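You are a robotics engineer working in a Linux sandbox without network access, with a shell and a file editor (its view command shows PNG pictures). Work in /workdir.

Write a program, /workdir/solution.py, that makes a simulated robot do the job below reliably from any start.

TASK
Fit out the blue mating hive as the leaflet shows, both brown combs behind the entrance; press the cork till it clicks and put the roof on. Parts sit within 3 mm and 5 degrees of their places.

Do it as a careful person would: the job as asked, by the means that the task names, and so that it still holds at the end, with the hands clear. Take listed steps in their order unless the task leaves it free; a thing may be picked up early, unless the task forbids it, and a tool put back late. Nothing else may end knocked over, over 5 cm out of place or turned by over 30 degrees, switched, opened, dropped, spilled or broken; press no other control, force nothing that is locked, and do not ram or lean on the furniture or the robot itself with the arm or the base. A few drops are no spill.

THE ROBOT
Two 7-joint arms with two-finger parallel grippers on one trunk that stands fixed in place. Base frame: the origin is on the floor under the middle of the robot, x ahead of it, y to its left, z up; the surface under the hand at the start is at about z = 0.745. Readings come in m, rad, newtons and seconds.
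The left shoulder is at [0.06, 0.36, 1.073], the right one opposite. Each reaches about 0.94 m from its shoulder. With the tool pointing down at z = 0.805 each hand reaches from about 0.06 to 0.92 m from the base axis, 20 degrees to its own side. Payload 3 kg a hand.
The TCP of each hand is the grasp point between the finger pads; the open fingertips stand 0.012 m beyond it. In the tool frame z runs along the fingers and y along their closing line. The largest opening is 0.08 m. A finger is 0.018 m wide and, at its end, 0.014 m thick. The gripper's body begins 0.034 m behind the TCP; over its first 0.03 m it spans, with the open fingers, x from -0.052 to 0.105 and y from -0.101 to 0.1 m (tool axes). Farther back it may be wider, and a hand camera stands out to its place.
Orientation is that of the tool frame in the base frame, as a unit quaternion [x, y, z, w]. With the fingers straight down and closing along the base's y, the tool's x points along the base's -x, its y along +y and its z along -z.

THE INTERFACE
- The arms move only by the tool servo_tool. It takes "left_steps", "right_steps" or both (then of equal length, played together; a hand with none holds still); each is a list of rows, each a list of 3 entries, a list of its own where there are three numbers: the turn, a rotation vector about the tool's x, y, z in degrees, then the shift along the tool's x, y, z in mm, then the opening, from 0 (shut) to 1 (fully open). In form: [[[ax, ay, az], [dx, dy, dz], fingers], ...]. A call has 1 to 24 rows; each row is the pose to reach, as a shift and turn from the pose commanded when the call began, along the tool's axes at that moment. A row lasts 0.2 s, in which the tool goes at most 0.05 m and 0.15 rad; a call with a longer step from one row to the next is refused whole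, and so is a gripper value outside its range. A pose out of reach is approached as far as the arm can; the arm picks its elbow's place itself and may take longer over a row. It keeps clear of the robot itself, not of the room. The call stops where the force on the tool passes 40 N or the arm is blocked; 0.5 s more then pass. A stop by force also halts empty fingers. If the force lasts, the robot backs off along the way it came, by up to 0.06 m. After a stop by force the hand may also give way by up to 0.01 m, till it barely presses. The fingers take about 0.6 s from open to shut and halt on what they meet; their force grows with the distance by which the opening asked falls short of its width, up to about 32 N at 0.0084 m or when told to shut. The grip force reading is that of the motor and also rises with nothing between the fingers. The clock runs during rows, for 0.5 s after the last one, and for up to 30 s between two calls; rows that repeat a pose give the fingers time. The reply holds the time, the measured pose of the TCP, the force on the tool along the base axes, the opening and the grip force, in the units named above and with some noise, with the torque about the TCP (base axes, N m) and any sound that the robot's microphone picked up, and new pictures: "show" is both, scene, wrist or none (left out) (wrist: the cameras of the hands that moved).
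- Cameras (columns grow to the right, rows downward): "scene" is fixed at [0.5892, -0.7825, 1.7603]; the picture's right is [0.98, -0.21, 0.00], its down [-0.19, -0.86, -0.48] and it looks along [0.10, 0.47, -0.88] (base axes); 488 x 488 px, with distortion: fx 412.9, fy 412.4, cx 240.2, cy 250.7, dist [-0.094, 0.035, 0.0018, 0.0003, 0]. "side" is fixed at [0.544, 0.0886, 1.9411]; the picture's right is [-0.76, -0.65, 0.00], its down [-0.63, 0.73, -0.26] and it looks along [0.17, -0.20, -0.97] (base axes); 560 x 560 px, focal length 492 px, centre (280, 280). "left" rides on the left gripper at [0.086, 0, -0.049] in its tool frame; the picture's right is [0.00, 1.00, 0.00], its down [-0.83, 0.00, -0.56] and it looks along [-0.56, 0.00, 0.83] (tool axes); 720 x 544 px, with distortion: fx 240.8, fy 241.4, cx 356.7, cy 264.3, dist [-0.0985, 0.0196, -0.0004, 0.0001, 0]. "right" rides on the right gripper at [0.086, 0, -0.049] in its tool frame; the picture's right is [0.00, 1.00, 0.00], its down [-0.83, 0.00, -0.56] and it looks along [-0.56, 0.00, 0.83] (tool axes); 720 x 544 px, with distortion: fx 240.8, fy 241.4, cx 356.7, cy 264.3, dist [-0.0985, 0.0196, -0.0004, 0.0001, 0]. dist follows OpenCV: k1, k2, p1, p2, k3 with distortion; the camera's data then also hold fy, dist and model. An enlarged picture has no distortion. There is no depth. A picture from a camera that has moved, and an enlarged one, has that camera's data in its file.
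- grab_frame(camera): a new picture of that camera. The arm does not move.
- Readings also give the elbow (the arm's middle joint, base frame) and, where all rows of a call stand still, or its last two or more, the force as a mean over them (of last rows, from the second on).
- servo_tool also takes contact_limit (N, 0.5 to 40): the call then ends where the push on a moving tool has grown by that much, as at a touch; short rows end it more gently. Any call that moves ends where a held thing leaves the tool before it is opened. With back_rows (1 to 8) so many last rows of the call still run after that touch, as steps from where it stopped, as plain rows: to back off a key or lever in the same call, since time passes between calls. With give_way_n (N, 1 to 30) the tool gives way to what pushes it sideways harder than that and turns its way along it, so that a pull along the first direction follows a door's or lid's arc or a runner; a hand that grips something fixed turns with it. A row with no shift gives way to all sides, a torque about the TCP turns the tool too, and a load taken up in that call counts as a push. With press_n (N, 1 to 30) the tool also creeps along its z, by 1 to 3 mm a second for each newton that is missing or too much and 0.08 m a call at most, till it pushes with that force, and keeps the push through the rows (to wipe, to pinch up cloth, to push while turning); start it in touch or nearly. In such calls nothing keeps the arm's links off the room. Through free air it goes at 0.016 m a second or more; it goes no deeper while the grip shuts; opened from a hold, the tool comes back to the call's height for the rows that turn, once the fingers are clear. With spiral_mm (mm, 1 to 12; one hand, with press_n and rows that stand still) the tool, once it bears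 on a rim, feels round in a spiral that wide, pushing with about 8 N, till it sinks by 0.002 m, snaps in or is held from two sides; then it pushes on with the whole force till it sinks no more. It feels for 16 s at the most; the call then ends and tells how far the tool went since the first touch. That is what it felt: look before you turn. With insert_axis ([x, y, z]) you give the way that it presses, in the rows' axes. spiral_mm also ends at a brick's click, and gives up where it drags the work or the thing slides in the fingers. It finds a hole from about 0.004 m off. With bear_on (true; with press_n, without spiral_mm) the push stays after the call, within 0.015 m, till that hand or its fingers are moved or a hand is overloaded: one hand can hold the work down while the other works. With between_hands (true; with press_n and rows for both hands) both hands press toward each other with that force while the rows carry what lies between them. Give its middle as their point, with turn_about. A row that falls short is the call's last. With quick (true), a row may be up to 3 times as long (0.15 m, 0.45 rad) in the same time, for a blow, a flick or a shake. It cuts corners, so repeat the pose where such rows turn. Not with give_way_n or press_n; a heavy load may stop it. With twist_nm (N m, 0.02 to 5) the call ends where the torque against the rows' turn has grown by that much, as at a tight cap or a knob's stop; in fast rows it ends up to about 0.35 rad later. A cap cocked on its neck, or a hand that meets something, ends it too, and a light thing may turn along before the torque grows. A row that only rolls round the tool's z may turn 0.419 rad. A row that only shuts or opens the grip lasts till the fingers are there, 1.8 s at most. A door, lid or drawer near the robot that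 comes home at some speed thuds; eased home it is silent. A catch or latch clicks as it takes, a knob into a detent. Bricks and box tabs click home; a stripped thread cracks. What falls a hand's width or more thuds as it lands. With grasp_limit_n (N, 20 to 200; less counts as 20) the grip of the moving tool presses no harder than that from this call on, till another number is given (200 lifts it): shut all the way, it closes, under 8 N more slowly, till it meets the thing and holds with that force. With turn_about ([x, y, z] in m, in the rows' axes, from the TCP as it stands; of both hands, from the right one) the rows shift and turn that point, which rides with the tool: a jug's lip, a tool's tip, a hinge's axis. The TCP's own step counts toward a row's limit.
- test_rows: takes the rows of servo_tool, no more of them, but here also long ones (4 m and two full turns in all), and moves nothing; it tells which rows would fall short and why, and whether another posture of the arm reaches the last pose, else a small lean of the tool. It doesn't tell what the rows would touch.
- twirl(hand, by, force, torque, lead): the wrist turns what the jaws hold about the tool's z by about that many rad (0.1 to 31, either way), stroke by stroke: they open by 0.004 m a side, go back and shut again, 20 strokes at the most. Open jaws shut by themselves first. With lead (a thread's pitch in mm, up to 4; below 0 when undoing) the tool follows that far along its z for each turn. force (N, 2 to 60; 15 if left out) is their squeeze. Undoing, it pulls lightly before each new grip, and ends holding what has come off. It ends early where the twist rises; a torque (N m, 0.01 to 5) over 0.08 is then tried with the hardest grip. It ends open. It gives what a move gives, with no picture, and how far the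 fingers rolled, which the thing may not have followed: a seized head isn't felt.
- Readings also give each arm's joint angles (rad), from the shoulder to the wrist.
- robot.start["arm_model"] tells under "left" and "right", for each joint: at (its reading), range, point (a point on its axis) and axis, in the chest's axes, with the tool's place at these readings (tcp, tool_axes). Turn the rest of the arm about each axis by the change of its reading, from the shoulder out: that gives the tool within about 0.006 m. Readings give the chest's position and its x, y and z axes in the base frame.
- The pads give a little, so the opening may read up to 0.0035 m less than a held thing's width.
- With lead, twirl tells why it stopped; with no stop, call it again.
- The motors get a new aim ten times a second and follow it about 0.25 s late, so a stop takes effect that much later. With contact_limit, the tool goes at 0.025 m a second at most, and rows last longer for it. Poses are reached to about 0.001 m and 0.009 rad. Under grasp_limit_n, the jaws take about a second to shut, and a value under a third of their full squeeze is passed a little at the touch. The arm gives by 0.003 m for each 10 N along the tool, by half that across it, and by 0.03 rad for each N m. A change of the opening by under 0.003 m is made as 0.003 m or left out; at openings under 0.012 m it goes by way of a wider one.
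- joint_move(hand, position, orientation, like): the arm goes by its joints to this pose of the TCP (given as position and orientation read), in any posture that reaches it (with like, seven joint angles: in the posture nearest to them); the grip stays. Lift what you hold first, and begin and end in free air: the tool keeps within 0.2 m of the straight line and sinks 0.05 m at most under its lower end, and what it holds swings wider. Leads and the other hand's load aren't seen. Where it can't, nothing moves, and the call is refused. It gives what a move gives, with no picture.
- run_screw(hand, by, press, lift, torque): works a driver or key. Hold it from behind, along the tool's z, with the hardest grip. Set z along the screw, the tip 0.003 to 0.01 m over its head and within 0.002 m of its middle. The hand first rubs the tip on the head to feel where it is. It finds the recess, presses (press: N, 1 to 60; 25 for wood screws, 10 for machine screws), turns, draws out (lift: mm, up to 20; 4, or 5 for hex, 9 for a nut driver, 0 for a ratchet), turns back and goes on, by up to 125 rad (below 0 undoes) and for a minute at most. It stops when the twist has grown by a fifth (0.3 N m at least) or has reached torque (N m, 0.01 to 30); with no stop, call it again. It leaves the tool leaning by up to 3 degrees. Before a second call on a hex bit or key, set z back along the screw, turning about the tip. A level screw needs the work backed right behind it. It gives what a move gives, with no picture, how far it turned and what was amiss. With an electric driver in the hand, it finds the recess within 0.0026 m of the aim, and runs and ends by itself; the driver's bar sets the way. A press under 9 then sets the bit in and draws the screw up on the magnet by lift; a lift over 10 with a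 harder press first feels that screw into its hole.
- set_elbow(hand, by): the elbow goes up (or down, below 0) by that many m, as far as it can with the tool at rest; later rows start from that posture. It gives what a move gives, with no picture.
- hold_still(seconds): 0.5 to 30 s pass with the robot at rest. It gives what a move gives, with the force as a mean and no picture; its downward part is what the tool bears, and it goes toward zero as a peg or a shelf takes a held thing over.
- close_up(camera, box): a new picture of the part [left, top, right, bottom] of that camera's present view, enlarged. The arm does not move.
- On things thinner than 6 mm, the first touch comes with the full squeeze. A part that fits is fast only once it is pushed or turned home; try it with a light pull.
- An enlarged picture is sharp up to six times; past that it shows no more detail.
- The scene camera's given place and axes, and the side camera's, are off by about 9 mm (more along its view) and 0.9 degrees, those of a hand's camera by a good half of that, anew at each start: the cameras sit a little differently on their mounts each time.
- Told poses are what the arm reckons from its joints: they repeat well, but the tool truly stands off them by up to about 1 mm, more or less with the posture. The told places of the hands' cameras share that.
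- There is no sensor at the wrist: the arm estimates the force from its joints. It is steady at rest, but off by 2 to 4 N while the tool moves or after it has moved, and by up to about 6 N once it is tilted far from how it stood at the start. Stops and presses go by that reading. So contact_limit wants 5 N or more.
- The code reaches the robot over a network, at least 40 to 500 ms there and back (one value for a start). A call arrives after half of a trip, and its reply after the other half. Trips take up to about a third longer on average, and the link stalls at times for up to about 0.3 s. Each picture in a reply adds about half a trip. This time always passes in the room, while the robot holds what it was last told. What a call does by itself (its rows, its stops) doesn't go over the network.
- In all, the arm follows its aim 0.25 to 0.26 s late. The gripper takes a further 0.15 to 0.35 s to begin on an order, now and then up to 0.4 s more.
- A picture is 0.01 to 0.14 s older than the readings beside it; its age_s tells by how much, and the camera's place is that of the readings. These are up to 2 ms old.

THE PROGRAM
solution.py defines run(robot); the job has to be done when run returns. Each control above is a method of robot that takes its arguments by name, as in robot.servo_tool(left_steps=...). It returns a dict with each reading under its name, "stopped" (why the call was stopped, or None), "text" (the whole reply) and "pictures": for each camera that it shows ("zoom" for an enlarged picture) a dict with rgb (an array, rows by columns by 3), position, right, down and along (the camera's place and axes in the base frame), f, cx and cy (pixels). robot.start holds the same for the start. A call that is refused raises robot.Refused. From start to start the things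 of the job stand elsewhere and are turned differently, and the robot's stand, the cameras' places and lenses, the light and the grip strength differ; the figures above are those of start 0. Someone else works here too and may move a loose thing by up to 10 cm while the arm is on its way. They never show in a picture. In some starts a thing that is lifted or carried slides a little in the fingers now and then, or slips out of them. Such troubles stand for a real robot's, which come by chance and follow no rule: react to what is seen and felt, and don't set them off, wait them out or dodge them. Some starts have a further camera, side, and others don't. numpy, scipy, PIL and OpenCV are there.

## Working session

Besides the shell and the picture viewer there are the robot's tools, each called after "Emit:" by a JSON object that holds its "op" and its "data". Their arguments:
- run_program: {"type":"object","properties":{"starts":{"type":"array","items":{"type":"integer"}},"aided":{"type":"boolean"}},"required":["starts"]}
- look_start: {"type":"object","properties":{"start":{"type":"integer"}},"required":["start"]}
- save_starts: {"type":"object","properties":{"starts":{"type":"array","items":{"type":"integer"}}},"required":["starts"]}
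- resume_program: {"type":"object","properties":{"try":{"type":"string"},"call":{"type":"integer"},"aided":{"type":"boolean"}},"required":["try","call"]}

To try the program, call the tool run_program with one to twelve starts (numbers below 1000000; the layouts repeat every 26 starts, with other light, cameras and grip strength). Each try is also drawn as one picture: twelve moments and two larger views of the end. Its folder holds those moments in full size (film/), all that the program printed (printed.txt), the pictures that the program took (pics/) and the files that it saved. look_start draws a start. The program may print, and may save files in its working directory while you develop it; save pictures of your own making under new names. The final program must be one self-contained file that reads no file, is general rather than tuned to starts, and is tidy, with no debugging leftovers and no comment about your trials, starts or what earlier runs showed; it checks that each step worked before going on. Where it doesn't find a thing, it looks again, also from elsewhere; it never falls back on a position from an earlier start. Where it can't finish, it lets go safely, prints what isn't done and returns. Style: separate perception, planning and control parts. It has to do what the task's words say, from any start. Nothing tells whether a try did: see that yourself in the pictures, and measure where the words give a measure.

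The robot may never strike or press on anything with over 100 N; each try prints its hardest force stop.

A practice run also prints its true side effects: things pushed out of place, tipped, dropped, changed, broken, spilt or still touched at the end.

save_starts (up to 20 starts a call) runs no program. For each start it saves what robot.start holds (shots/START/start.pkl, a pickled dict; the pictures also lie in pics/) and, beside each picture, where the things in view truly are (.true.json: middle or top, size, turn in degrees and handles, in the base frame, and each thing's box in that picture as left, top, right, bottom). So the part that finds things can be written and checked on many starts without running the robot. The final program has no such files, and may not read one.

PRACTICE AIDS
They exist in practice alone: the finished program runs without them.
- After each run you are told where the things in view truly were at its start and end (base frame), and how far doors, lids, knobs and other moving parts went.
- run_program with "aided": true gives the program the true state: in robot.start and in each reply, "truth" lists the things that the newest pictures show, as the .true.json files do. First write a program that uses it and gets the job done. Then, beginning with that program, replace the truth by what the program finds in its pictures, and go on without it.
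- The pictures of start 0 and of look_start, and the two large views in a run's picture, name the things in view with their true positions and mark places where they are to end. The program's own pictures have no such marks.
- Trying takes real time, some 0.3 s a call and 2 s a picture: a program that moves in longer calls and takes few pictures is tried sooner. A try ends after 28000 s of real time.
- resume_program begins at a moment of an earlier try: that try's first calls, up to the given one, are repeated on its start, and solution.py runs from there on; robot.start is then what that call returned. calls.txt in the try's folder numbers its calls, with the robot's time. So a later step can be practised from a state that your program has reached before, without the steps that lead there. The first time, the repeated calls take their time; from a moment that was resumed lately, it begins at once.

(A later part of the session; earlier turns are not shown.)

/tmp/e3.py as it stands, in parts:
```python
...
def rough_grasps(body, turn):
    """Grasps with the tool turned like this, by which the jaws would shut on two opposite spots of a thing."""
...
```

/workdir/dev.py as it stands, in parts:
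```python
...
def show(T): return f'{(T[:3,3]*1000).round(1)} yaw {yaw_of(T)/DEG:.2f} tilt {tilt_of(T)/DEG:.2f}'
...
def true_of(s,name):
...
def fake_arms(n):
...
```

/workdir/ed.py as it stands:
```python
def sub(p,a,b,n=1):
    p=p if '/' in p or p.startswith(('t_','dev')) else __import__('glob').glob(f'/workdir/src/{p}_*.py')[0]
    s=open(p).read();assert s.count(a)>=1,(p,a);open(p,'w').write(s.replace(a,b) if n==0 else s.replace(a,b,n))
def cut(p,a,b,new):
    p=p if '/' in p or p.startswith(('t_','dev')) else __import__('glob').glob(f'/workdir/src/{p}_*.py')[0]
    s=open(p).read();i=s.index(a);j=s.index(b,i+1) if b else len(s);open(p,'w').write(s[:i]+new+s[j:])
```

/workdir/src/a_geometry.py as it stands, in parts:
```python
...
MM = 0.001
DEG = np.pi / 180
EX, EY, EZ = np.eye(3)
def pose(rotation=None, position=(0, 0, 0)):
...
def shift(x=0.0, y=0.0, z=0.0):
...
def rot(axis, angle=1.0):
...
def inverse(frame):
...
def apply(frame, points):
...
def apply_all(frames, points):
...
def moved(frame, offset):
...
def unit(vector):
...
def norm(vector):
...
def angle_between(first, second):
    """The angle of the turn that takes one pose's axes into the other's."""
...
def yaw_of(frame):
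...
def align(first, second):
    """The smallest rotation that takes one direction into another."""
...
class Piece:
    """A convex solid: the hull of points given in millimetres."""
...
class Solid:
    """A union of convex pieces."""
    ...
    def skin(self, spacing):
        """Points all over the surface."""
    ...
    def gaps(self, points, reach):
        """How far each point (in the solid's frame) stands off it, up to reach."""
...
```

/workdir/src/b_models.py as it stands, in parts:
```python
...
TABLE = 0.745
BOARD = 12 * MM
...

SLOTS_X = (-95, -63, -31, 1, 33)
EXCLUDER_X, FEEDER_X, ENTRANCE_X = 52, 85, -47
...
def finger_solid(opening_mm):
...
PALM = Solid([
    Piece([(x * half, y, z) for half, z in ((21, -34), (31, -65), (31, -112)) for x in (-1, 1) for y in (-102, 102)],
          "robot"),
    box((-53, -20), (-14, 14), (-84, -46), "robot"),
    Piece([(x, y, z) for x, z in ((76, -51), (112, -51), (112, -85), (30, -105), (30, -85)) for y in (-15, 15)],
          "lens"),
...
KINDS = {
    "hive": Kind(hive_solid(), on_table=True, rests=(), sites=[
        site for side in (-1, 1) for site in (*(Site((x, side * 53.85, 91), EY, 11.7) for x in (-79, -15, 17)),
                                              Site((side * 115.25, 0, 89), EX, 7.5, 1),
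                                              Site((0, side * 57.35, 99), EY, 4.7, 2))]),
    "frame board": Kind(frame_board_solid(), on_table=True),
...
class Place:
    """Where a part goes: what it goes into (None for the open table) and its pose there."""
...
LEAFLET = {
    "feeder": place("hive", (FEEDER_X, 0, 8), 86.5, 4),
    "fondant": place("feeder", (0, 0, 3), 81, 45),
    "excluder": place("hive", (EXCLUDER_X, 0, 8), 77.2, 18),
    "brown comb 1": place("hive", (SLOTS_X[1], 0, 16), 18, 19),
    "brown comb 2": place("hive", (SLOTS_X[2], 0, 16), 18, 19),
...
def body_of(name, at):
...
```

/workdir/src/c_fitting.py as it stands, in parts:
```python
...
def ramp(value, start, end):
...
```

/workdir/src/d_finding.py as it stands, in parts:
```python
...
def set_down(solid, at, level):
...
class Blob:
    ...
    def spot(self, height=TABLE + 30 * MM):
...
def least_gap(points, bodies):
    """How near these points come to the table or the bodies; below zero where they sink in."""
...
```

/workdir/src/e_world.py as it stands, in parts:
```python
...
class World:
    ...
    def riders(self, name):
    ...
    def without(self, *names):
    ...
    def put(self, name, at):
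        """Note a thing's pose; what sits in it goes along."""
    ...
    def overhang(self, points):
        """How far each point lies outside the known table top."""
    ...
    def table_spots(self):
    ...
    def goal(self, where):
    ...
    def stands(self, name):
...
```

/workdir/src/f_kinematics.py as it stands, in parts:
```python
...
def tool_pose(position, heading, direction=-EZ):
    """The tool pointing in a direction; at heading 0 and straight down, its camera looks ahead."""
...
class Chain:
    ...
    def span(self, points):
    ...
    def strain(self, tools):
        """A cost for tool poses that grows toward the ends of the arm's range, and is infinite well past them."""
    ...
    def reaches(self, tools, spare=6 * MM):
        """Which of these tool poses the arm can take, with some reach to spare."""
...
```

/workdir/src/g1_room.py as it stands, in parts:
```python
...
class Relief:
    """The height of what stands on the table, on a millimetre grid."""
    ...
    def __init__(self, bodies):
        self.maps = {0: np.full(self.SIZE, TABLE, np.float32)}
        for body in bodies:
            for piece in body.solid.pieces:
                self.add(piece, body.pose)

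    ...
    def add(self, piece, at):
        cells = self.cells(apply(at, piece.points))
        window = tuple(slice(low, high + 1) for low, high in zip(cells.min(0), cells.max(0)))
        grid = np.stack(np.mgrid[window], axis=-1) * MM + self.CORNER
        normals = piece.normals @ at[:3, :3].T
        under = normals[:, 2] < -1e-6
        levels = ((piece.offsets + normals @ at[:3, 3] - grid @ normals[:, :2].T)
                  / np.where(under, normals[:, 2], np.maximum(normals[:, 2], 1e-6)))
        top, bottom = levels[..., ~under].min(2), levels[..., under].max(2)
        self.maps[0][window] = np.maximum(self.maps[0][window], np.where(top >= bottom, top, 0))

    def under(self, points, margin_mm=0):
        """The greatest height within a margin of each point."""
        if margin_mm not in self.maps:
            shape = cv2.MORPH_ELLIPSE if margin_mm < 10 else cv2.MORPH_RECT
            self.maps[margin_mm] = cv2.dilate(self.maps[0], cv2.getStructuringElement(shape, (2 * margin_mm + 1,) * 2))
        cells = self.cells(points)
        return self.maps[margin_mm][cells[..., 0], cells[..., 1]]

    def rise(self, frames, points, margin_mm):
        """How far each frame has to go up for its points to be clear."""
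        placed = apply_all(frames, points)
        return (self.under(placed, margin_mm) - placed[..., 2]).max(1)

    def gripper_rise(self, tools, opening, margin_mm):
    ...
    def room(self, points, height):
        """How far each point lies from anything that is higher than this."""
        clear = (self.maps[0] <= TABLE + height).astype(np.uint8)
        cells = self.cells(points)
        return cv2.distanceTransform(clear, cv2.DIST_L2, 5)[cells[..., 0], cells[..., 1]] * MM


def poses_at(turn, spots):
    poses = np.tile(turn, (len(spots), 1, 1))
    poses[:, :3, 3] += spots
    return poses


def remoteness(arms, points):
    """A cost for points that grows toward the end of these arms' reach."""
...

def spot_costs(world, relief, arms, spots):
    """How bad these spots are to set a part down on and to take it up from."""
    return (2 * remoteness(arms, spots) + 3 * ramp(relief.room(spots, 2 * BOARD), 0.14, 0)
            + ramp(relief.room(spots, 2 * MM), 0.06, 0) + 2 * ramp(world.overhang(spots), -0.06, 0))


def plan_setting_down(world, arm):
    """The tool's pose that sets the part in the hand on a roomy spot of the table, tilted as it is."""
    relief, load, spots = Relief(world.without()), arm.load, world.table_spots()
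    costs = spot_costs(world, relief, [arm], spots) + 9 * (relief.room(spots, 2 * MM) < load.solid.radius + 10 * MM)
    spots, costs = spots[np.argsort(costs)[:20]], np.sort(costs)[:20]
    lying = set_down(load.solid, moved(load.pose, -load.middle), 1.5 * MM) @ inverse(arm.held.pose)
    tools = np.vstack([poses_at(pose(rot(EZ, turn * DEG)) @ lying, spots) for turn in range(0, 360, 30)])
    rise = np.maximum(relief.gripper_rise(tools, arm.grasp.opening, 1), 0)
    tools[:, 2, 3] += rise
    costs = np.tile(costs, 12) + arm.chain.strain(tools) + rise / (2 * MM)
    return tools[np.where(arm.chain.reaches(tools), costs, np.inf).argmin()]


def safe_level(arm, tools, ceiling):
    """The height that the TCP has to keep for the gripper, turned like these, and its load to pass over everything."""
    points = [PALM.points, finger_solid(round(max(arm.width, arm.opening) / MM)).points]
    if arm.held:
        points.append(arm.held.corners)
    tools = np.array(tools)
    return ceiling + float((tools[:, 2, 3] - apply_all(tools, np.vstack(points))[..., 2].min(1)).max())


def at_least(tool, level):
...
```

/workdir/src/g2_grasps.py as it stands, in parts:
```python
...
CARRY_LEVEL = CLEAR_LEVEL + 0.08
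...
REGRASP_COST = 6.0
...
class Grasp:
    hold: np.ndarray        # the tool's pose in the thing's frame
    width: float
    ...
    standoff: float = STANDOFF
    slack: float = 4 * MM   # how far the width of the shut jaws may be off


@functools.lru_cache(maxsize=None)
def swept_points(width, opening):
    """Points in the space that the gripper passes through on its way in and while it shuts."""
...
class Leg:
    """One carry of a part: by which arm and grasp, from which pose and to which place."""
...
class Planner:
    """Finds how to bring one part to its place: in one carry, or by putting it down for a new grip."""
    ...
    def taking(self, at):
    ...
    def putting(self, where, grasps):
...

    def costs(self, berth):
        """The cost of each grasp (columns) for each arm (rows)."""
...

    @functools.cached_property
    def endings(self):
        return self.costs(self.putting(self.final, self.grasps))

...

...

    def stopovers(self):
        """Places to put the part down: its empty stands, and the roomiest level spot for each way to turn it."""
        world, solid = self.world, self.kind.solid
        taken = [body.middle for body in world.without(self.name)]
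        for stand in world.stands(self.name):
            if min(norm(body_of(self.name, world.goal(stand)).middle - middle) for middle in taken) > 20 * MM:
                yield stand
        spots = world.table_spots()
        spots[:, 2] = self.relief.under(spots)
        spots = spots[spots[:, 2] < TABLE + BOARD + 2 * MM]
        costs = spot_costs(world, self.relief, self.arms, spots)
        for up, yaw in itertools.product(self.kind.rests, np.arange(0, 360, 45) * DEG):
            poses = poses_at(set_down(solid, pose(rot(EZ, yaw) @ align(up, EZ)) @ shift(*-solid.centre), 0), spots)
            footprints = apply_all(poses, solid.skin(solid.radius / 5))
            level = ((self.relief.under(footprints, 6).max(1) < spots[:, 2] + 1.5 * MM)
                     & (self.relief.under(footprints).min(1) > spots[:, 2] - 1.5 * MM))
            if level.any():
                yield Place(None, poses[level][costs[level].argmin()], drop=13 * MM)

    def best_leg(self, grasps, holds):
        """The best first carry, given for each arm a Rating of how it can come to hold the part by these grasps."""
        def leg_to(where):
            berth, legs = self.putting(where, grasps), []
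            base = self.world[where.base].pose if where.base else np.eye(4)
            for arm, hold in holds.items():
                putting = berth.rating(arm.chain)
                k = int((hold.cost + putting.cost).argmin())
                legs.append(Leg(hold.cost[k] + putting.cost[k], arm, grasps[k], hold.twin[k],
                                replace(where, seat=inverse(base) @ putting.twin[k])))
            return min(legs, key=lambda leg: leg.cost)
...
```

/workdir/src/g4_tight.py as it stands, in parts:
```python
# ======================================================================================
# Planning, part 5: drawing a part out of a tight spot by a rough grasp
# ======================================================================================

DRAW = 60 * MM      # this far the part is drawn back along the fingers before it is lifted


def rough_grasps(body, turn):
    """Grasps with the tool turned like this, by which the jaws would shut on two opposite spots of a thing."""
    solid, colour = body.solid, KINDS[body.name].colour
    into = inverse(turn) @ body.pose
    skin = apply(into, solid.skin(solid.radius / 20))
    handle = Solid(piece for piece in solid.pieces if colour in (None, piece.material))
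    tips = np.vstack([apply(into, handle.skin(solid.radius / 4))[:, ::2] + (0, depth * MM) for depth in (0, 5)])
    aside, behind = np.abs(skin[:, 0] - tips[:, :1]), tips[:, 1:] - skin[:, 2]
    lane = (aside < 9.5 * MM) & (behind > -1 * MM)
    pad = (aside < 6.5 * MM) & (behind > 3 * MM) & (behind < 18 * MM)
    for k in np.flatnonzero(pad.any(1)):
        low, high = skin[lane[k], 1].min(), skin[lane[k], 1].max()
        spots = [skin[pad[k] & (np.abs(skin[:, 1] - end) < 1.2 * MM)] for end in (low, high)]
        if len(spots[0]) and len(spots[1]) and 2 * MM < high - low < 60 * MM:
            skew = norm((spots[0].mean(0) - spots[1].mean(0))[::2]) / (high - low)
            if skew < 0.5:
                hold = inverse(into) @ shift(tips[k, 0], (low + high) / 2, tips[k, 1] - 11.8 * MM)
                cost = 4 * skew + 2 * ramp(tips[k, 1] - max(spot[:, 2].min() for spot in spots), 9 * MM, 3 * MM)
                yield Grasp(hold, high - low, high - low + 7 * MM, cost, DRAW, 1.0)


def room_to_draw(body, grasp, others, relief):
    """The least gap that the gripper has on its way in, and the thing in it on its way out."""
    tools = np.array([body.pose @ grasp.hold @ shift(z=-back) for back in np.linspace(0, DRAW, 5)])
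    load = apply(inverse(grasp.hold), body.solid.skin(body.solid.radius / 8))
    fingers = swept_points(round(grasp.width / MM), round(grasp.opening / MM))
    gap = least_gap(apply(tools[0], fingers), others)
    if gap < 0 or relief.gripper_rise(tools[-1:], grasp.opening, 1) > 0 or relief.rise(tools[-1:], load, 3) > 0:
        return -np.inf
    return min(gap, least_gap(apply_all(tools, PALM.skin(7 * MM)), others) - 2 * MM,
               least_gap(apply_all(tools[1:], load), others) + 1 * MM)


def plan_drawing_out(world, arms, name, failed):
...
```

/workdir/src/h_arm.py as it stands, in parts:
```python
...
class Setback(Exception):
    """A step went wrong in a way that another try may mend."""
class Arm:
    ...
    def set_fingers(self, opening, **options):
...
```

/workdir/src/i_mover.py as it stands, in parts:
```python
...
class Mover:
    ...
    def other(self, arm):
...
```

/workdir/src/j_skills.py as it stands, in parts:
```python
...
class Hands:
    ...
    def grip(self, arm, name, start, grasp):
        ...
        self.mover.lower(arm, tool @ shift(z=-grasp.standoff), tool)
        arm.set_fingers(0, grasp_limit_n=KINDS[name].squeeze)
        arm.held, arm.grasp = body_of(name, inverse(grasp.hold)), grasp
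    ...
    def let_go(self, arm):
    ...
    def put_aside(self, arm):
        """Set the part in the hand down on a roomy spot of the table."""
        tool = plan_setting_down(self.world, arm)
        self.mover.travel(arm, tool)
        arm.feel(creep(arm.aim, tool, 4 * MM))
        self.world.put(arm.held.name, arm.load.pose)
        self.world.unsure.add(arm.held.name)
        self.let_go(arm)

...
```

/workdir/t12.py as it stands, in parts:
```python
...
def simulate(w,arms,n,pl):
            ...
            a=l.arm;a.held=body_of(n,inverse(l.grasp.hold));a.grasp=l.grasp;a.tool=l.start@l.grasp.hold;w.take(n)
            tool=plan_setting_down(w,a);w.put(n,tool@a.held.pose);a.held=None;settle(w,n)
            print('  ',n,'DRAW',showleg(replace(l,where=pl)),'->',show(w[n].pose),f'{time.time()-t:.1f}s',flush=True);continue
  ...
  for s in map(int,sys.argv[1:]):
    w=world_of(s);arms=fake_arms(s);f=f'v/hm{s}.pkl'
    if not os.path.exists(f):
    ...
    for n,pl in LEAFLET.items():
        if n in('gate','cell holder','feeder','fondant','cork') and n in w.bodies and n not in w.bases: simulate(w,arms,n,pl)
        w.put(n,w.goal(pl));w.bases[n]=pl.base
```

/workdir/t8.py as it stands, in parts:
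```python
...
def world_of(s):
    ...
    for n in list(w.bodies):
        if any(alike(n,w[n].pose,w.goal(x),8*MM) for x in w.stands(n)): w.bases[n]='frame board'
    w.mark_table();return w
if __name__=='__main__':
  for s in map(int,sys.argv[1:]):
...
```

View /workdir/v/m.png

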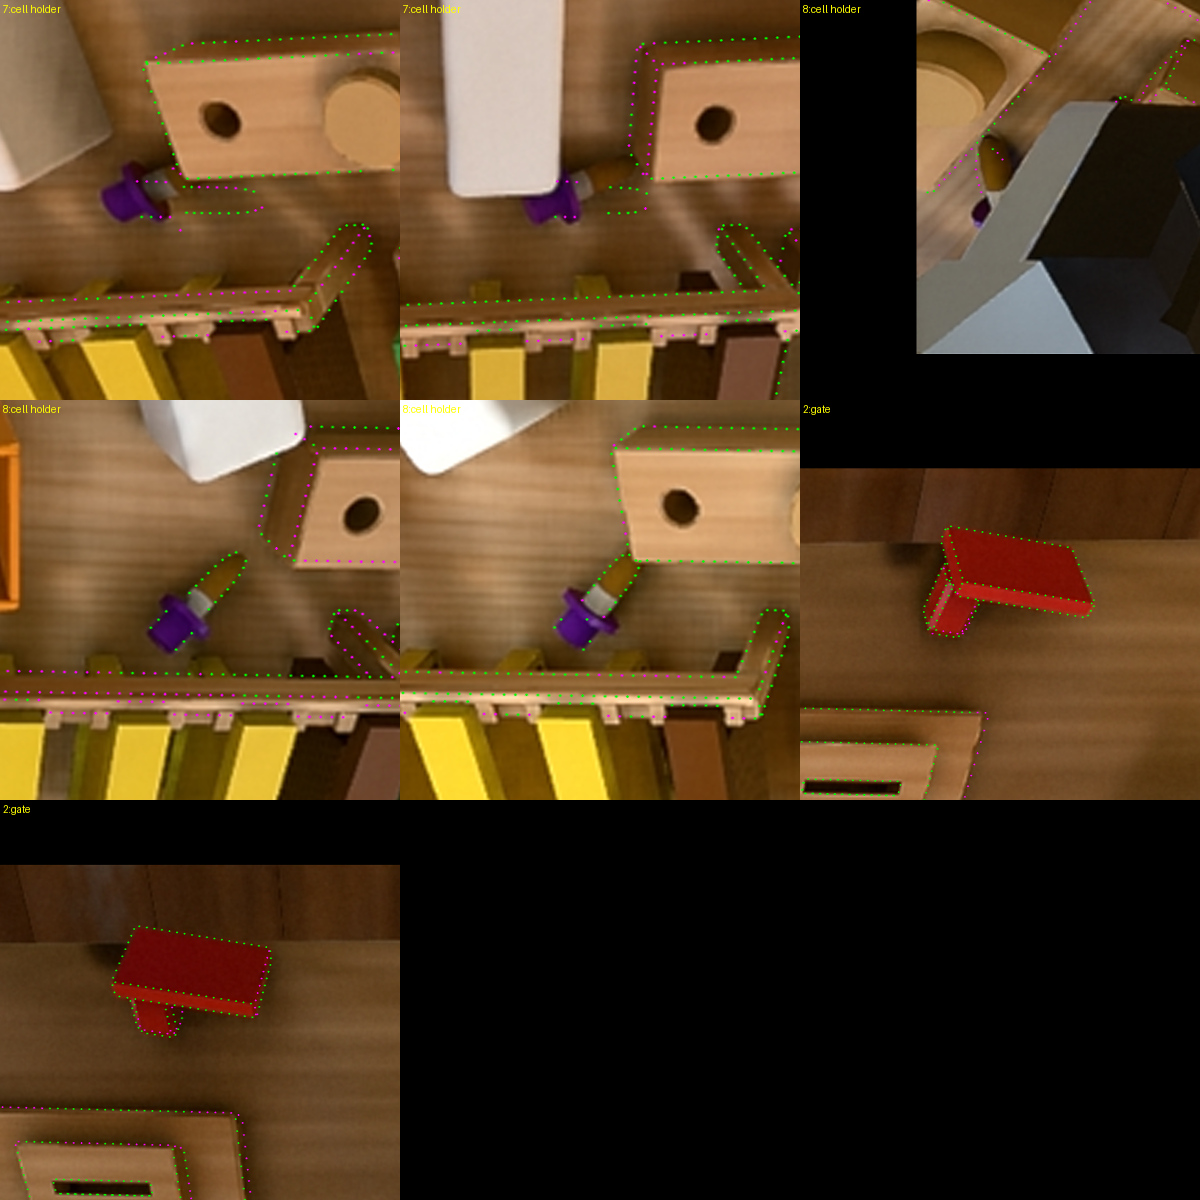

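```bash
cd /workdir && cat > t16.py <<'E'
from t8 import *
def upto(s,name):
    w=world_of(s);w.put('hive',pickle.load(open(f'v/hm{s}.pkl','rb')))
    for n,pl in LEAFLET.items():
        if n==name: return w
        w.put(n,w.goal(pl));w.bases[n]=pl.base
if __name__=='__main__':
    s=2;w=upto(s,'gate');arms=fake_arms(s);P=Planner(w,arms,'gate',LEAFLET['gate'])
    tk=P.costs(P.taking(w['gate'].pose))
    for wh,c in P.routes:
        g=w.goal(wh);pt=P.costs(P.putting(wh,P.grasps))
        print(wh.base,g[2,:3].round(1),(g[:2,3]*1000).round(),'z',g[:2,2].round(1),f'on {c:.1f} put {(pt+tk).min():.1f}')
    print([ (t['centre'],t['yaw'],t['tilt']) for t in true_of(7,'cell holder')],true_of(7,'cell holder'))
    s=8;name='cell holder';w=upto(s,name);arms=fake_arms(s);body=w[name];others=w.without(name);relief=Relief(others);rack=yaw_of(w['frame board'].pose);rows=[]
    others=[o for o in others if norm(o.middle-body.middle)<o.solid.radius+.25]
    for heading,lean in itertools.product(np.arange(0,360,15),(0,12,25,32,38,45,52,-25,-38,-45,-52)):
        turn=tool_pose(body.middle,rack+heading*DEG)@pose(rot(EY,lean*DEG))
        for g in rough_grasps(body,turn):
            tools=np.array([body.pose@g.hold@shift(z=-b) for b in np.linspace(0,DRAW,5)])
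            f=least_gap(apply(tools[0],swept_points(round(g.width/MM),round(g.opening/MM))),others)
            if f>-2*MM:
                load=apply(inverse(g.hold),body.solid.skin(body.solid.radius/8))
                rows.append((-f,f'hd {heading} lean {lean} w {g.width/MM:.0f} c {g.cost:.1f} fing {f/MM:.1f} palm {least_gap(apply_all(tools,PALM.skin(7*MM)),others)/MM:.1f} load {least_gap(apply_all(tools[1:],load),others)/MM:.1f} rise {relief.gripper_rise(tools[-1:],g.opening,1)[0]/MM:.0f} {relief.rise(tools[-1:],load,3)[0]/MM:.0f} strain {arms[1].chain.strain(turn[None])[0]:.1f}'))
    print(len(rows));[print(r[1]) for r in sorted(rows)[:25]]
E
python3 t16.py
```

```text
frame board [-0. -0.  1.] [ 621. -445.] z [ 0. -0.] on 7.6 put inf
frame board [0. 0. 1.] [ 621. -445.] z [ 0. -0.] on 10.1 put inf
None [ 0. -1.  0.] [ 675. -326.] z [0. 1.] on inf put inf
None [ 0. -1.  0.] [ 693. -318.] z [-0.7  0.7] on inf put inf
None [ 0. -1.  0.] [ 701. -300.] z [-1.  0.] on inf put inf
None [ 0. -1.  0.] [ 693. -282.] z [-0.7 -0.7] on inf put inf
None [ 0. -1.  0.] [ 675. -274.] z [-0. -1.] on inf put inf
None [ 0. -1.  0.] [ 657. -282.] z [ 0.7 -0.7] on inf put inf
None [ 0. -1.  0.] [ 649. -300.] z [ 1. -0.] on inf put inf
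None [ 0. -1.  0.] [ 657. -318.] z [0.7 0.7] on inf put inf
None [0. 1. 0.] [ 675. -274.] z [ 0. -1.] on inf put inf
None [0. 1. 0.] [ 657. -282.] z [ 0.7 -0.7] on inf put inf
None [0. 1. 0.] [ 649. -300.] z [ 1. -0.] on inf put inf
None [0. 1. 0.] [ 657. -318.] z [0.7 0.7] on inf put inf
None [0. 1. 0.] [ 675. -326.] z [0. 1.] on inf put inf
None [0. 1. 0.] [ 693. -318.] z [-0.7  0.7] on inf put 6.2
None [0. 1. 0.] [ 701. -300.] z [-1.  0.] on inf put 5.1
None [0. 1. 0.] [ 693. -282.] z [-0.7 -0.7] on inf put 3.6
None [0.  0.9 0.4] [ 675. -273.] z [ 0.  -0.9] on 19.8 put inf
None [0.  0.9 0.4] [ 656. -281.] z [ 0.6 -0.6] on 18.7 put inf
None [0.  0.9 0.4] [ 648. -300.] z [ 0.9 -0. ] on inf put inf
None [0.  0.9 0.4] [ 656. -319.] z [0.6 0.6] on inf put inf
None [0.  0.9 0.4] [ 675. -327.] z [0.  0.9] on inf put inf
None [0.  0.9 0.4] [ 694. -319.] z [-0.6  0.6] on inf put inf
None [0.  0.9 0.4] [ 702. -300.] z [-0.9  0. ] on inf put 8.1
None [0.  0.9 0.4] [ 694. -281.] z [-0.6 -0.6] on 18.5 put inf
[([0.757, -0.492, 0.766], -161.0, 74)] [{'name': 'queen cell holder', 'centre': [0.757, -0.492, 0.766], 'size': [0.024, 0.023, 0.047], 'yaw': -161.0, 'tilt': 74, 'foot_top_z': [0.748, 0.784], 'box': [-8, 243, 20, 252]}]
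481
hd 90 lean 38 w 24 c 2.1 fing 4.3 palm -4.9 load 2.8 rise 5 22 strain inf
hd 90 lean 38 w 24 c 1.7 fing 3.6 palm -4.1 load 2.8 rise 7 22 strain inf
hd 90 lean 38 w 24 c 1.4 fing 3.5 palm -4.4 load 2.8 rise 6 22 strain inf
hd 90 lean 38 w 24 c 1.1 fing 3.4 palm -4.4 load 2.8 rise 6 22 strain inf
hd 90 lean 32 w 24 c 1.4 fing 3.3 palm -0.2 load -1.0 rise -4 19 strain inf
hd 90 lean 38 w 24 c 1.7 fing 3.2 palm -4.0 load 2.8 rise 7 22 strain inf
hd 90 lean 38 w 24 c 1.4 fing 3.2 palm -4.9 load 2.8 rise 6 22 strain inf
hd 90 lean 38 w 24 c 1.0 fing 3.2 palm -4.6 load 2.8 rise 6 22 strain inf
hd 90 lean 38 w 24 c 2.3 fing 3.0 palm -4.5 load 2.8 rise 3 22 strain inf
hd 90 lean 32 w 24 c 1.6 fing 2.9 palm 0.2 load -1.0 rise -5 19 strain inf
hd 90 lean 38 w 24 c 1.3 fing 2.7 palm -4.3 load 2.8 rise 4 22 strain inf
hd 90 lean 38 w 24 c 0.4 fing 2.2 palm -3.9 load 2.8 rise 7 22 strain inf
hd 90 lean 38 w 24 c 0.9 fing 2.1 palm -4.4 load 2.8 rise 7 22 strain inf
hd 90 lean 32 w 24 c 2.0 fing 2.1 palm -1.6 load -1.0 rise -4 19 strain inf
hd 90 lean 38 w 24 c 2.0 fing 1.9 palm -2.6 load 2.8 rise 1 22 strain inf
hd 90 lean 32 w 24 c 0.5 fing 1.6 palm 0.1 load -1.0 rise -3 19 strain inf
hd 90 lean 32 w 24 c 0.1 fing 1.6 palm -0.8 load -1.0 rise -1 19 strain inf
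hd 90 lean 38 w 24 c 0.7 fing 1.5 palm -4.5 load 2.8 rise 9 22 strain inf
hd 90 lean 32 w 24 c 1.7 fing 1.4 palm 1.7 load -1.0 rise -7 19 strain inf
hd 90 lean 32 w 24 c 0.1 fing 1.2 palm -0.5 load -1.0 rise -0 19 strain inf
hd 90 lean 38 w 24 c 1.0 fing 1.2 palm -2.9 load 2.8 rise 4 22 strain inf
hd 90 lean 38 w 24 c 0.7 fing 1.1 palm -4.3 load 2.8 rise 8 22 strain inf
hd 180 lean 0 w 25 c 0.3 fing 0.9 palm -4.1 load -4.9 rise -33 14 strain 0.0
hd 180 lean 12 w 25 c 0.4 fing 0.9 palm -4.1 load -4.9 rise -24 15 strain 0.1
hd 180 lean 12 w 25 c 0.3 fing 0.9 palm -4.1 load -4.9 rise -29 15 strain 0.1
```

```bash
cd /workdir && python3 - <<'E'
from ed import *
cut('g1','def plan_setting_down','def safe_level','''def scattered(spots, costs, count=4):
    """The indices of the best spots that lie well apart."""
    for _ in range(count):
        if np.isfinite(costs).any():
            yield costs.argmin()
            costs = np.where(np.linalg.norm(spots - spots[costs.argmin()], axis=1) < 70 * MM, np.inf, costs)


def level_poses(world, relief, arms, solid, turn):
    """Poses of a thing, turned like this, on some of the roomiest level spots; with the cost of each spot."""
    spots = world.table_spots()
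    spots[:, 2] = relief.under(spots)
    spots = spots[spots[:, 2] < TABLE + BOARD + 2 * MM]
    costs = (2 * remoteness(arms, spots) + 3 * ramp(relief.room(spots, 2 * BOARD), 0.14, 0)
             + 2 * ramp(world.overhang(spots), -0.06, 0))
    poses = poses_at(set_down(solid, pose(turn) @ shift(*-solid.centre), 0), spots)
    footprints = apply_all(poses, solid.skin(solid.radius / 5))
    level = ((relief.under(footprints, 12).max(1) < spots[:, 2] + 1.5 * MM)
             & (-relief.under(footprints, 12, -1).max(1) > spots[:, 2] - 1.5 * MM))
    return [(poses[k], costs[k]) for k in scattered(spots, np.where(level, costs, np.inf))]


''')
cut('g1','def spot_costs','def scattered','')
cut('g1','    def under(self','    def rise(self','''    def under(self, points, margin_mm=0, sign=1):
        """The greatest height (times the sign) within a margin of each point."""
        if (margin_mm, sign) not in self.widened:
            shape = cv2.MORPH_ELLIPSE if margin_mm < 10 else cv2.MORPH_RECT
            kernel = cv2.getStructuringElement(shape, (2 * margin_mm + 1,) * 2)
            self.widened[margin_mm, sign] = cv2.dilate(sign * self.heights, kernel)
        cells = self.cells(points)
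        return self.widened[margin_mm, sign][cells[..., 0], cells[..., 1]]

''')
sub('g1','self.maps = {0: np.full(self.SIZE, TABLE, np.float32)}','self.heights, self.widened, self.rooms = np.full(self.SIZE, TABLE, np.float32), {}, {}')
sub('g1','self.maps[0][window] = np.maximum(self.maps[0][window],','self.heights[window] = np.maximum(self.heights[window],')
cut('g1','        clear = (self.maps[0]','def poses_at','''        if height not in self.rooms:
            clear = (self.heights <= TABLE + height).astype(np.uint8)
            self.rooms[height] = cv2.distanceTransform(clear, cv2.DIST_L2, 5) * MM
        cells = self.cells(points)
        return self.rooms[height][cells[..., 0], cells[..., 1]]


''')
cut('g2','    @functools.cached_property\n    def routes','    def best_leg','''    def stopovers(self):
        """Places to put the part down, with a cost: its empty stands, and roomy spots for each way to turn it."""
        world = self.world
        taken = [body.middle for body in world.without(self.name)]
        for stand in world.stands(self.name):
            if min(norm(body_of(self.name, world.goal(stand)).middle - middle) for middle in taken) > 20 * MM:
                yield stand, REGRASP_COST
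        for up, yaw in itertools.product(self.kind.rests, np.arange(0, 360, 45) * DEG):
            for at, cost in level_poses(world, self.relief, self.arms, self.kind.solid, rot(EZ, yaw) @ align(up, EZ)):
                yield Place(None, at, drop=13 * MM), REGRASP_COST + cost / 2

    @functools.cached_property
    def takings(self):
        """Each stopover, with what it costs each arm to take the part from there by each grasp."""
        return [(where, self.costs(self.taking(self.world.goal(where))) + cost) for where, cost in self.stopovers()]

    @functools.cached_property
    def detours(self):
        """Like endings, but the part may be put down once on its way."""
        direct = [(where, (taking + self.endings).min()) for where, taking in self.takings]
        return np.min([self.endings, *(self.costs(self.putting(where, self.grasps)) + cost
                                       for where, cost in direct if np.isfinite(cost))], axis=0)

    @property
    def routes(self):
        """Each stopover, with the cost of going on from there to the part's place; the cheapest first."""
        return sorted(((where, (taking + self.detours).min()) for where, taking in self.takings), key=lambda x: x[1])

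''')
open('src/g4_tight.py','w').write('''# ======================================================================================
# Planning, part 5: drawing a part out of a tight spot by a rough grasp, and setting it down
# ======================================================================================

DRAW = 60 * MM      # this far the part is drawn back along the fingers before it is lifted


def rough_grasps(body, turn):
    """Grasps with the tool turned like this, by which the jaws would shut on two opposite spots of a thing."""
    solid, into = body.solid, inverse(turn) @ body.pose
    skin = apply(into, solid.skin(solid.radius / 20))
    sturdy = Solid(piece for piece in solid.pieces if piece.material not in DELICATE)
    delicate = sturdy.gaps(solid.skin(solid.radius / 20), 1 * MM) > 0.5 * MM
    tips = np.vstack([apply(into, solid.skin(solid.radius / 4))[:, ::2] + (0, depth * MM) for depth in (0, 5)])
    tips = np.unique(np.round(tips / (2 * MM)), axis=0) * 2 * MM
    aside, behind = np.abs(skin[:, 0] - tips[:, :1]), tips[:, 1:] - skin[:, 2]
    lane = (aside < 9.5 * MM) & (behind > -1 * MM)
    pad = (aside < 6.5 * MM) & (behind > 2.5 * MM) & (behind < 18 * MM)
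    for k in np.flatnonzero(pad.any(1)):
        low, high = skin[lane[k], 1].min(), skin[lane[k], 1].max()
        touched = [pad[k] & (np.abs(skin[:, 1] - end) < 1.2 * MM) for end in (low, high)]
        if touched[0].any() and touched[1].any() and 2 * MM < high - low < 60 * MM:
            spots = [skin[side] for side in touched]
            skew = norm((spots[0].mean(0) - spots[1].mean(0))[::2]) / (high - low)
            if skew < 0.5:
                hold = inverse(into) @ shift(tips[k, 0], (low + high) / 2, tips[k, 1] - 11.8 * MM)
                cost = (4 * skew + 2 * ramp(tips[k, 1] - max(spot[:, 2].min() for spot in spots), 9 * MM, 3 * MM)
                        + 5 * delicate[touched[0] | touched[1]].any())
                yield Grasp(hold, high - low, high - low + 7 * MM, cost, DRAW, 1.0)


@functools.lru_cache(maxsize=None)
def drawn_gripper(width_mm, opening_mm):
    """The space that the gripper passes through on its way in to a rough grasp, and while it shuts."""
    fingers = zip(finger_solid(width_mm).pieces, finger_solid(opening_mm).pieces)
    shapes = [np.vstack([shut.points, wide.points]) for shut, wide in fingers] + [p.points for p in PALM.pieces]
    return Solid(Piece(np.vstack([points, points - DRAW * EZ]) / MM, "robot") for points in shapes)


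def room_to_draw(body, grasp, others, obstacles, relief):
    """The least gap that the gripper has on its way in, and the thing in it on its way out."""
    tools = np.array([body.pose @ grasp.hold @ shift(z=-back) for back in np.linspace(0, DRAW, 5)])
    load = apply(inverse(grasp.hold), body.solid.skin(body.solid.radius / 8))
    if relief.rise(tools[-1:], load, 2) > 0 or relief.gripper_rise(tools[-1:], grasp.opening, 1) > 0:
        return -np.inf
    gripper = drawn_gripper(round(grasp.width / MM), round(grasp.opening / MM))
    return min(least_gap(apply(tools[0], gripper.points), others),
               gripper.gaps(apply(inverse(tools[0]), obstacles), 5 * MM).min(initial=5 * MM),
               least_gap(apply_all(tools[1:], load), others) + 2 * MM)


def plan_drawing_out(world, arms, name, failed):
    """The best rough grasp of a thing, as a leg with no place to go to; or None."""
    body, others = world[name], world.without(name, *world.riders(name))
    relief, legs = Relief(others), []
    others = [other for other in others if norm(other.middle - body.middle) < other.solid.radius + 0.25]
    obstacles = np.vstack([np.empty((0, 3)), *(apply(other.pose, other.solid.skin(5 * MM)) for other in others)])
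    obstacles = obstacles[(np.linalg.norm(obstacles - body.middle, axis=1) < 0.25)
                          & (obstacles[:, 2] > TABLE + BOARD + 2 * MM)]
    arm = min(arms, key=lambda arm: arm.chain.span(body.middle))
    rack = yaw_of(world["frame board"].pose) if "frame board" in world.bodies else 0
    for heading, lean in itertools.product(np.arange(0, 360, 15) * DEG, np.arange(-42, 43, 6) * DEG):
        turn = tool_pose(body.middle, rack + heading) @ pose(rot(EY, lean))
        strain = arm.chain.strain(turn[None])[0] + 2 * sum(
            angle_between(turn, body.pose @ other.hold) < 20 * DEG for other in failed)
        legs += [Leg(grasp.cost + strain, arm, grasp, body.pose, None)
                 for grasp in (rough_grasps(body, turn) if np.isfinite(strain) else ())]
    best = None
    for leg in sorted(legs, key=lambda leg: leg.cost):
        if best and leg.cost > best.cost:
            break
        gap, tool = room_to_draw(body, leg.grasp, others, obstacles, relief), body.pose @ leg.grasp.hold
        leg.cost += 3 * ramp(gap, 3 * MM, 0)
        if gap > 0 and (not best or leg.cost < best.cost):
            high = at_least(tool @ shift(z=-DRAW), CARRY_LEVEL)
            best = leg if arm.chain.reaches(np.array([tool, high])).all() else best
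    return best


def plan_setting_down(planner, arm):
    """The tool's pose that sets the part in the hand down, tilted as it is, where it can best be taken on from."""
    load, options = arm.load, []
    for turn in np.arange(0, 360, 30) * DEG:
        turned = rot(EZ, turn) @ load.pose[:3, :3]
        for at, cost in level_poses(planner.world, planner.relief, [arm], load.solid, turned):
            tool = moved(at, EZ * 1.5 * MM) @ inverse(arm.held.pose)
            rise = max(float(planner.relief.gripper_rise(tool[None], arm.grasp.opening, 1)[0]), 0)
            if arm.chain.reaches(moved(tool, EZ * rise)[None])[0]:
                onward = (planner.costs(planner.taking(at)) + planner.detours).min()
                cost += min(arm.chain.strain(tool[None])[0], 9) + rise / (2 * MM) + min(onward, 30)
                options.append((cost, moved(tool, EZ * rise)))
    if not options:
        raise Setback(f"there is no room to set the {load.name} down")
    return min(options, key=lambda option: option[0])[1]
''')
sub('b','SLOTS_X = (','DELICATE = ("wax",)\n\nSLOTS_X = (')
sub('j','''        tool = plan_setting_down(self.world, arm)''','''        name = arm.held.name
        tool = plan_setting_down(Planner(self.world, self.mover.arms, name, LEAFLET[name]), arm)''')
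sub('j','''        self.world.put(arm.held.name, arm.load.pose)
        self.world.unsure.add(arm.held.name)
        self.let_go(arm)''','''        self.world.put(name, arm.load.pose)
        self.world.unsure.add(name)
        self.let_go(arm)''')
sub('j','arm.set_fingers(0, grasp_limit_n=KINDS[name].squeeze)','arm.set_fingers(0, grasp_limit_n=min(KINDS[name].squeeze, grasp.squeeze))')
sub('g2',"    slack: float = 4 * MM   # how far the width of the shut jaws may be off\n","    slack: float = 4 * MM   # how far the width of the shut jaws may be off\n    squeeze: float = 200\n")
sub('g4','''                cost = (4 * skew + 2 * ramp(tips[k, 1] - max(spot[:, 2].min() for spot in spots), 9 * MM, 3 * MM)
                        + 5 * delicate[touched[0] | touched[1]].any())
                yield Grasp(hold, high - low, high - low + 7 * MM, cost, DRAW, 1.0)''','''                shallow = ramp(tips[k, 1] - max(spot[:, 2].min() for spot in spots), 9 * MM, 3 * MM)
                gently = delicate[touched[0] | touched[1]].any()
                yield Grasp(hold, high - low, high - low + 7 * MM, 4 * skew + 2 * shallow + 5 * gently, DRAW, 1.0,
                            20 if gently else 200)''')
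sub('/workdir/t12.py','tool=plan_setting_down(w,a)','tool=plan_setting_down(Planner(w,arms,n,pl),a)')
import pickle,sys
from dev import *
K=pickle.load(open('v/w7.pkl','rb'));B=K['frame board'];ax=unit(B[:3,:3]@np.array([0.9*.96,0.4*.96,0.28]))
T=pose(align(EZ,ax),(0.757,-0.492,0.77))@shift(*-KINDS['cell holder'].solid.centre);K['cell holder']=set_down(KINDS['cell holder'].solid,T,TABLE+BOARD);print(show(K['cell holder']));pickle.dump(K,open('v/w7.pkl','wb'))
E
(timeout 550 python3 t12.py 2 0 3 5 > v/a.txt 2>&1 &) ; timeout 500 python3 t12.py 7 8 1 9; sleep 5; cat v/a.txt
```

```text
[ 747.  -471.8  759.8] yaw 0.00 tilt 73.49
== 7 [ 705. -180.  745.] yaw 1.02 tilt 0.00
   feeder r c=0.0 w=3 tcp=[24, 0, 78] lean=1 hd=7 -> hive endlean 0  0.8s
   fondant r c=6.9 w=36 tcp=[0, 0, 63] lean=3 hd=3 -> feeder endlean 0  0.5s
   cell holder STUCK 12.5s
== 8 [690. -45. 745.] yaw 86.98 tilt 0.00
   feeder r c=0.4 w=3 tcp=[24, 0, 78] lean=1 hd=94 -> hive endlean 0  0.2s
   fondant r c=6.9 w=36 tcp=[0, -1, 63] lean=15 hd=24 -> feeder endlean 15  0.3s
   gate r c=27.0 w=52 tcp=[15, 8, 26] lean=20 hd=-9 -> None endlean 29 [ 724.2 -529.2  758.8] yaw -135.00 tilt 65.00 4.1s
   gate r c=21.0 w=40 tcp=[0, 8, 44] lean=15 hd=-45 -> None endlean 10 [ 732.2 -510.   758.8] yaw -90.00 tilt 65.00 3.8s
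   gate r c=20.9 w=40 tcp=[0, 8, 44] lean=15 hd=-0 -> None endlean 10 [ 732.2 -510.   758.8] yaw -90.00 tilt 65.00 3.5s
   gate r c=20.9 w=40 tcp=[0, 8, 44] lean=15 hd=-0 -> None endlean 10 [ 732.2 -510.   758.8] yaw -90.00 tilt 65.00 3.6s
   gate r c=20.9 w=40 tcp=[0, 8, 44] lean=15 hd=-0 -> None endlean 10 [ 732.2 -510.   758.8] yaw -90.00 tilt 65.00 3.7s
   cell holder STUCK 6.8s
== 1 [ 701.5 -224.3  745. ] yaw -14.14 tilt 0.01
   feeder r c=0.0 w=3 tcp=[24, 0, 78] lean=1 hd=-14 -> hive endlean 0  0.3s
   fondant r c=6.4 w=36 tcp=[0, 0, 63] lean=8 hd=-1 -> feeder endlean 0  0.2s
   cell holder r c=3.8 w=13 tcp=[0, -5, 47] lean=36 hd=18 -> inner cover endlean 37  0.3s
== 9 [ 748.7 -115.8  745. ] yaw -4.58 tilt 0.00
   feeder r c=1.4 w=3 tcp=[24, 0, 78] lean=15 hd=48 -> hive endlean 15  0.3s
   fondant r c=8.5 w=36 tcp=[0, -1, 63] lean=15 hd=3 -> feeder endlean 15  0.3s
   gate DRAW r c=0.8 w=40 tcp=[0, 6, 53] lean=0 hd=-12 -> hive -> [ 685.6 -486.9  764. ] yaw -72.69 tilt 90.00 7.0s
   gate r c=19.5 w=40 tcp=[0, 8, 44] lean=15 hd=17 -> None endlean 10 [ 687.2 -495.   758.8] yaw -90.00 tilt 65.00 3.6s
   gate r c=19.5 w=40 tcp=[0, 8, 44] lean=15 hd=-0 -> None endlean 10 [ 687.2 -495.   758.8] yaw -90.00 tilt 65.00 3.6s
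   gate r c=19.5 w=40 tcp=[0, 8, 44] lean=15 hd=-0 -> None endlean 10 [ 687.2 -495.   758.8] yaw -90.00 tilt 65.00 3.6s
   gate r c=19.5 w=40 tcp=[0, 8, 44] lean=15 hd=-0 -> None endlean 10 [ 687.2 -495.   758.8] yaw -90.00 tilt 65.00 3.6s
== 2 [ 675. -150.  745.] yaw -6.72 tilt 0.00
   feeder r c=0.0 w=3 tcp=[24, 0, 78] lean=0 hd=-1 -> hive endlean 0  0.8s
   fondant r c=6.3 w=36 tcp=[0, 0, 63] lean=3 hd=-1 -> feeder endlean 0  0.5s
   gate r c=27.8 w=52 tcp=[17, 7, 26] lean=25 hd=174 -> None endlean 38 [ 664.2 -619.2  758.8] yaw -135.00 tilt 65.00 3.8s
   gate r c=18.7 w=40 tcp=[0, 8, 44] lean=15 hd=-45 -> None endlean 10 [ 672.2 -600.   758.8] yaw -90.00 tilt 65.00 3.4s
   gate r c=18.6 w=40 tcp=[0, 8, 44] lean=15 hd=-0 -> None endlean 10 [ 672.2 -600.   758.8] yaw -90.00 tilt 65.00 3.5s
   gate r c=18.6 w=40 tcp=[0, 8, 44] lean=15 hd=-0 -> None endlean 10 [ 672.2 -600.   758.8] yaw -90.00 tilt 65.00 3.4s
   gate r c=18.6 w=40 tcp=[0, 8, 44] lean=15 hd=-0 -> None endlean 10 [ 672.2 -600.   758.8] yaw -90.00 tilt 65.00 3.4s
   cell holder r c=0.3 w=13 tcp=[0, 0, 46] lean=2 hd=15 -> inner cover endlean 0  1.9s
== 0 [707.2 -47.2 745. ] yaw 115.61 tilt 0.00
   fondant r c=6.3 w=36 tcp=[0, 0, 63] lean=1 hd=-3 -> feeder endlean 0  0.3s
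   gate DRAW r c=2.1 w=43 tcp=[0, 12, 8] lean=6 hd=93 -> hive -> [ 685.4 -230.3  764. ] yaw -69.50 tilt 90.00 9.7s
   gate r c=25.2 w=40 tcp=[0, 7, 46] lean=30 hd=20 -> None endlean 5 [ 702.2 -510.   758.7] yaw -90.00 tilt 65.00 3.6s
   gate r c=23.6 w=40 tcp=[0, 8, 44] lean=15 hd=-0 -> None endlean 10 [ 702.2 -510.   758.7] yaw -90.00 tilt 65.00 3.6s
   gate r c=23.6 w=40 tcp=[0, 8, 44] lean=15 hd=-0 -> None endlean 10 [ 702.2 -510.   758.7] yaw -90.00 tilt 65.00 3.6s
   gate r c=23.6 w=40 tcp=[0, 8, 44] lean=15 hd=-0 -> None endlean 10 [ 702.2 -510.   758.7] yaw -90.00 tilt 65.00 3.6s
   cell holder r c=0.3 w=13 tcp=[0, 0, 46] lean=2 hd=45 -> inner cover endlean 0  2.1s
== 3 [ 740.3 -131.6  745. ] yaw -47.38 tilt 0.00
   feeder r c=0.3 w=3 tcp=[24, 0, 78] lean=15 hd=-1 -> hive endlean 15  0.3s
   fondant r c=6.8 w=36 tcp=[0, -1, 63] lean=14 hd=-16 -> feeder endlean 15  0.3s
   gate r c=9.6 w=40 tcp=[0, 4, 49] lean=16 hd=90 -> frame board endlean 30  4.7s
   gate r c=1.6 w=16 tcp=[0, -15, 49] lean=30 hd=-1 -> hive endlean 30  0.1s
   cell holder r c=0.3 w=13 tcp=[0, 0, 46] lean=2 hd=45 -> inner cover endlean 0  2.2s
== 5 [ 690. -120.  745.] yaw 2.25 tilt 0.00
   feeder r c=0.1 w=3 tcp=[24, 0, 78] lean=0 hd=5 -> hive endlean 0  0.3s
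   fondant r c=7.0 w=36 tcp=[0, 0, 63] lean=2 hd=5 -> feeder endlean 0  0.2s
   gate r c=26.1 w=52 tcp=[-15, 8, 26] lean=18 hd=16 -> None endlean 29 [ 625.8 -265.8  746.8] yaw 45.00 tilt 65.00 3.5s
   gate r c=18.1 w=40 tcp=[0, 1, 28] lean=15 hd=135 -> None endlean 10 [ 672.2 -570.   758.8] yaw -90.00 tilt 65.00 3.7s
   gate r c=18.6 w=40 tcp=[0, 8, 44] lean=15 hd=-0 -> None endlean 10 [ 672.2 -570.   758.8] yaw -90.00 tilt 65.00 3.7s
```

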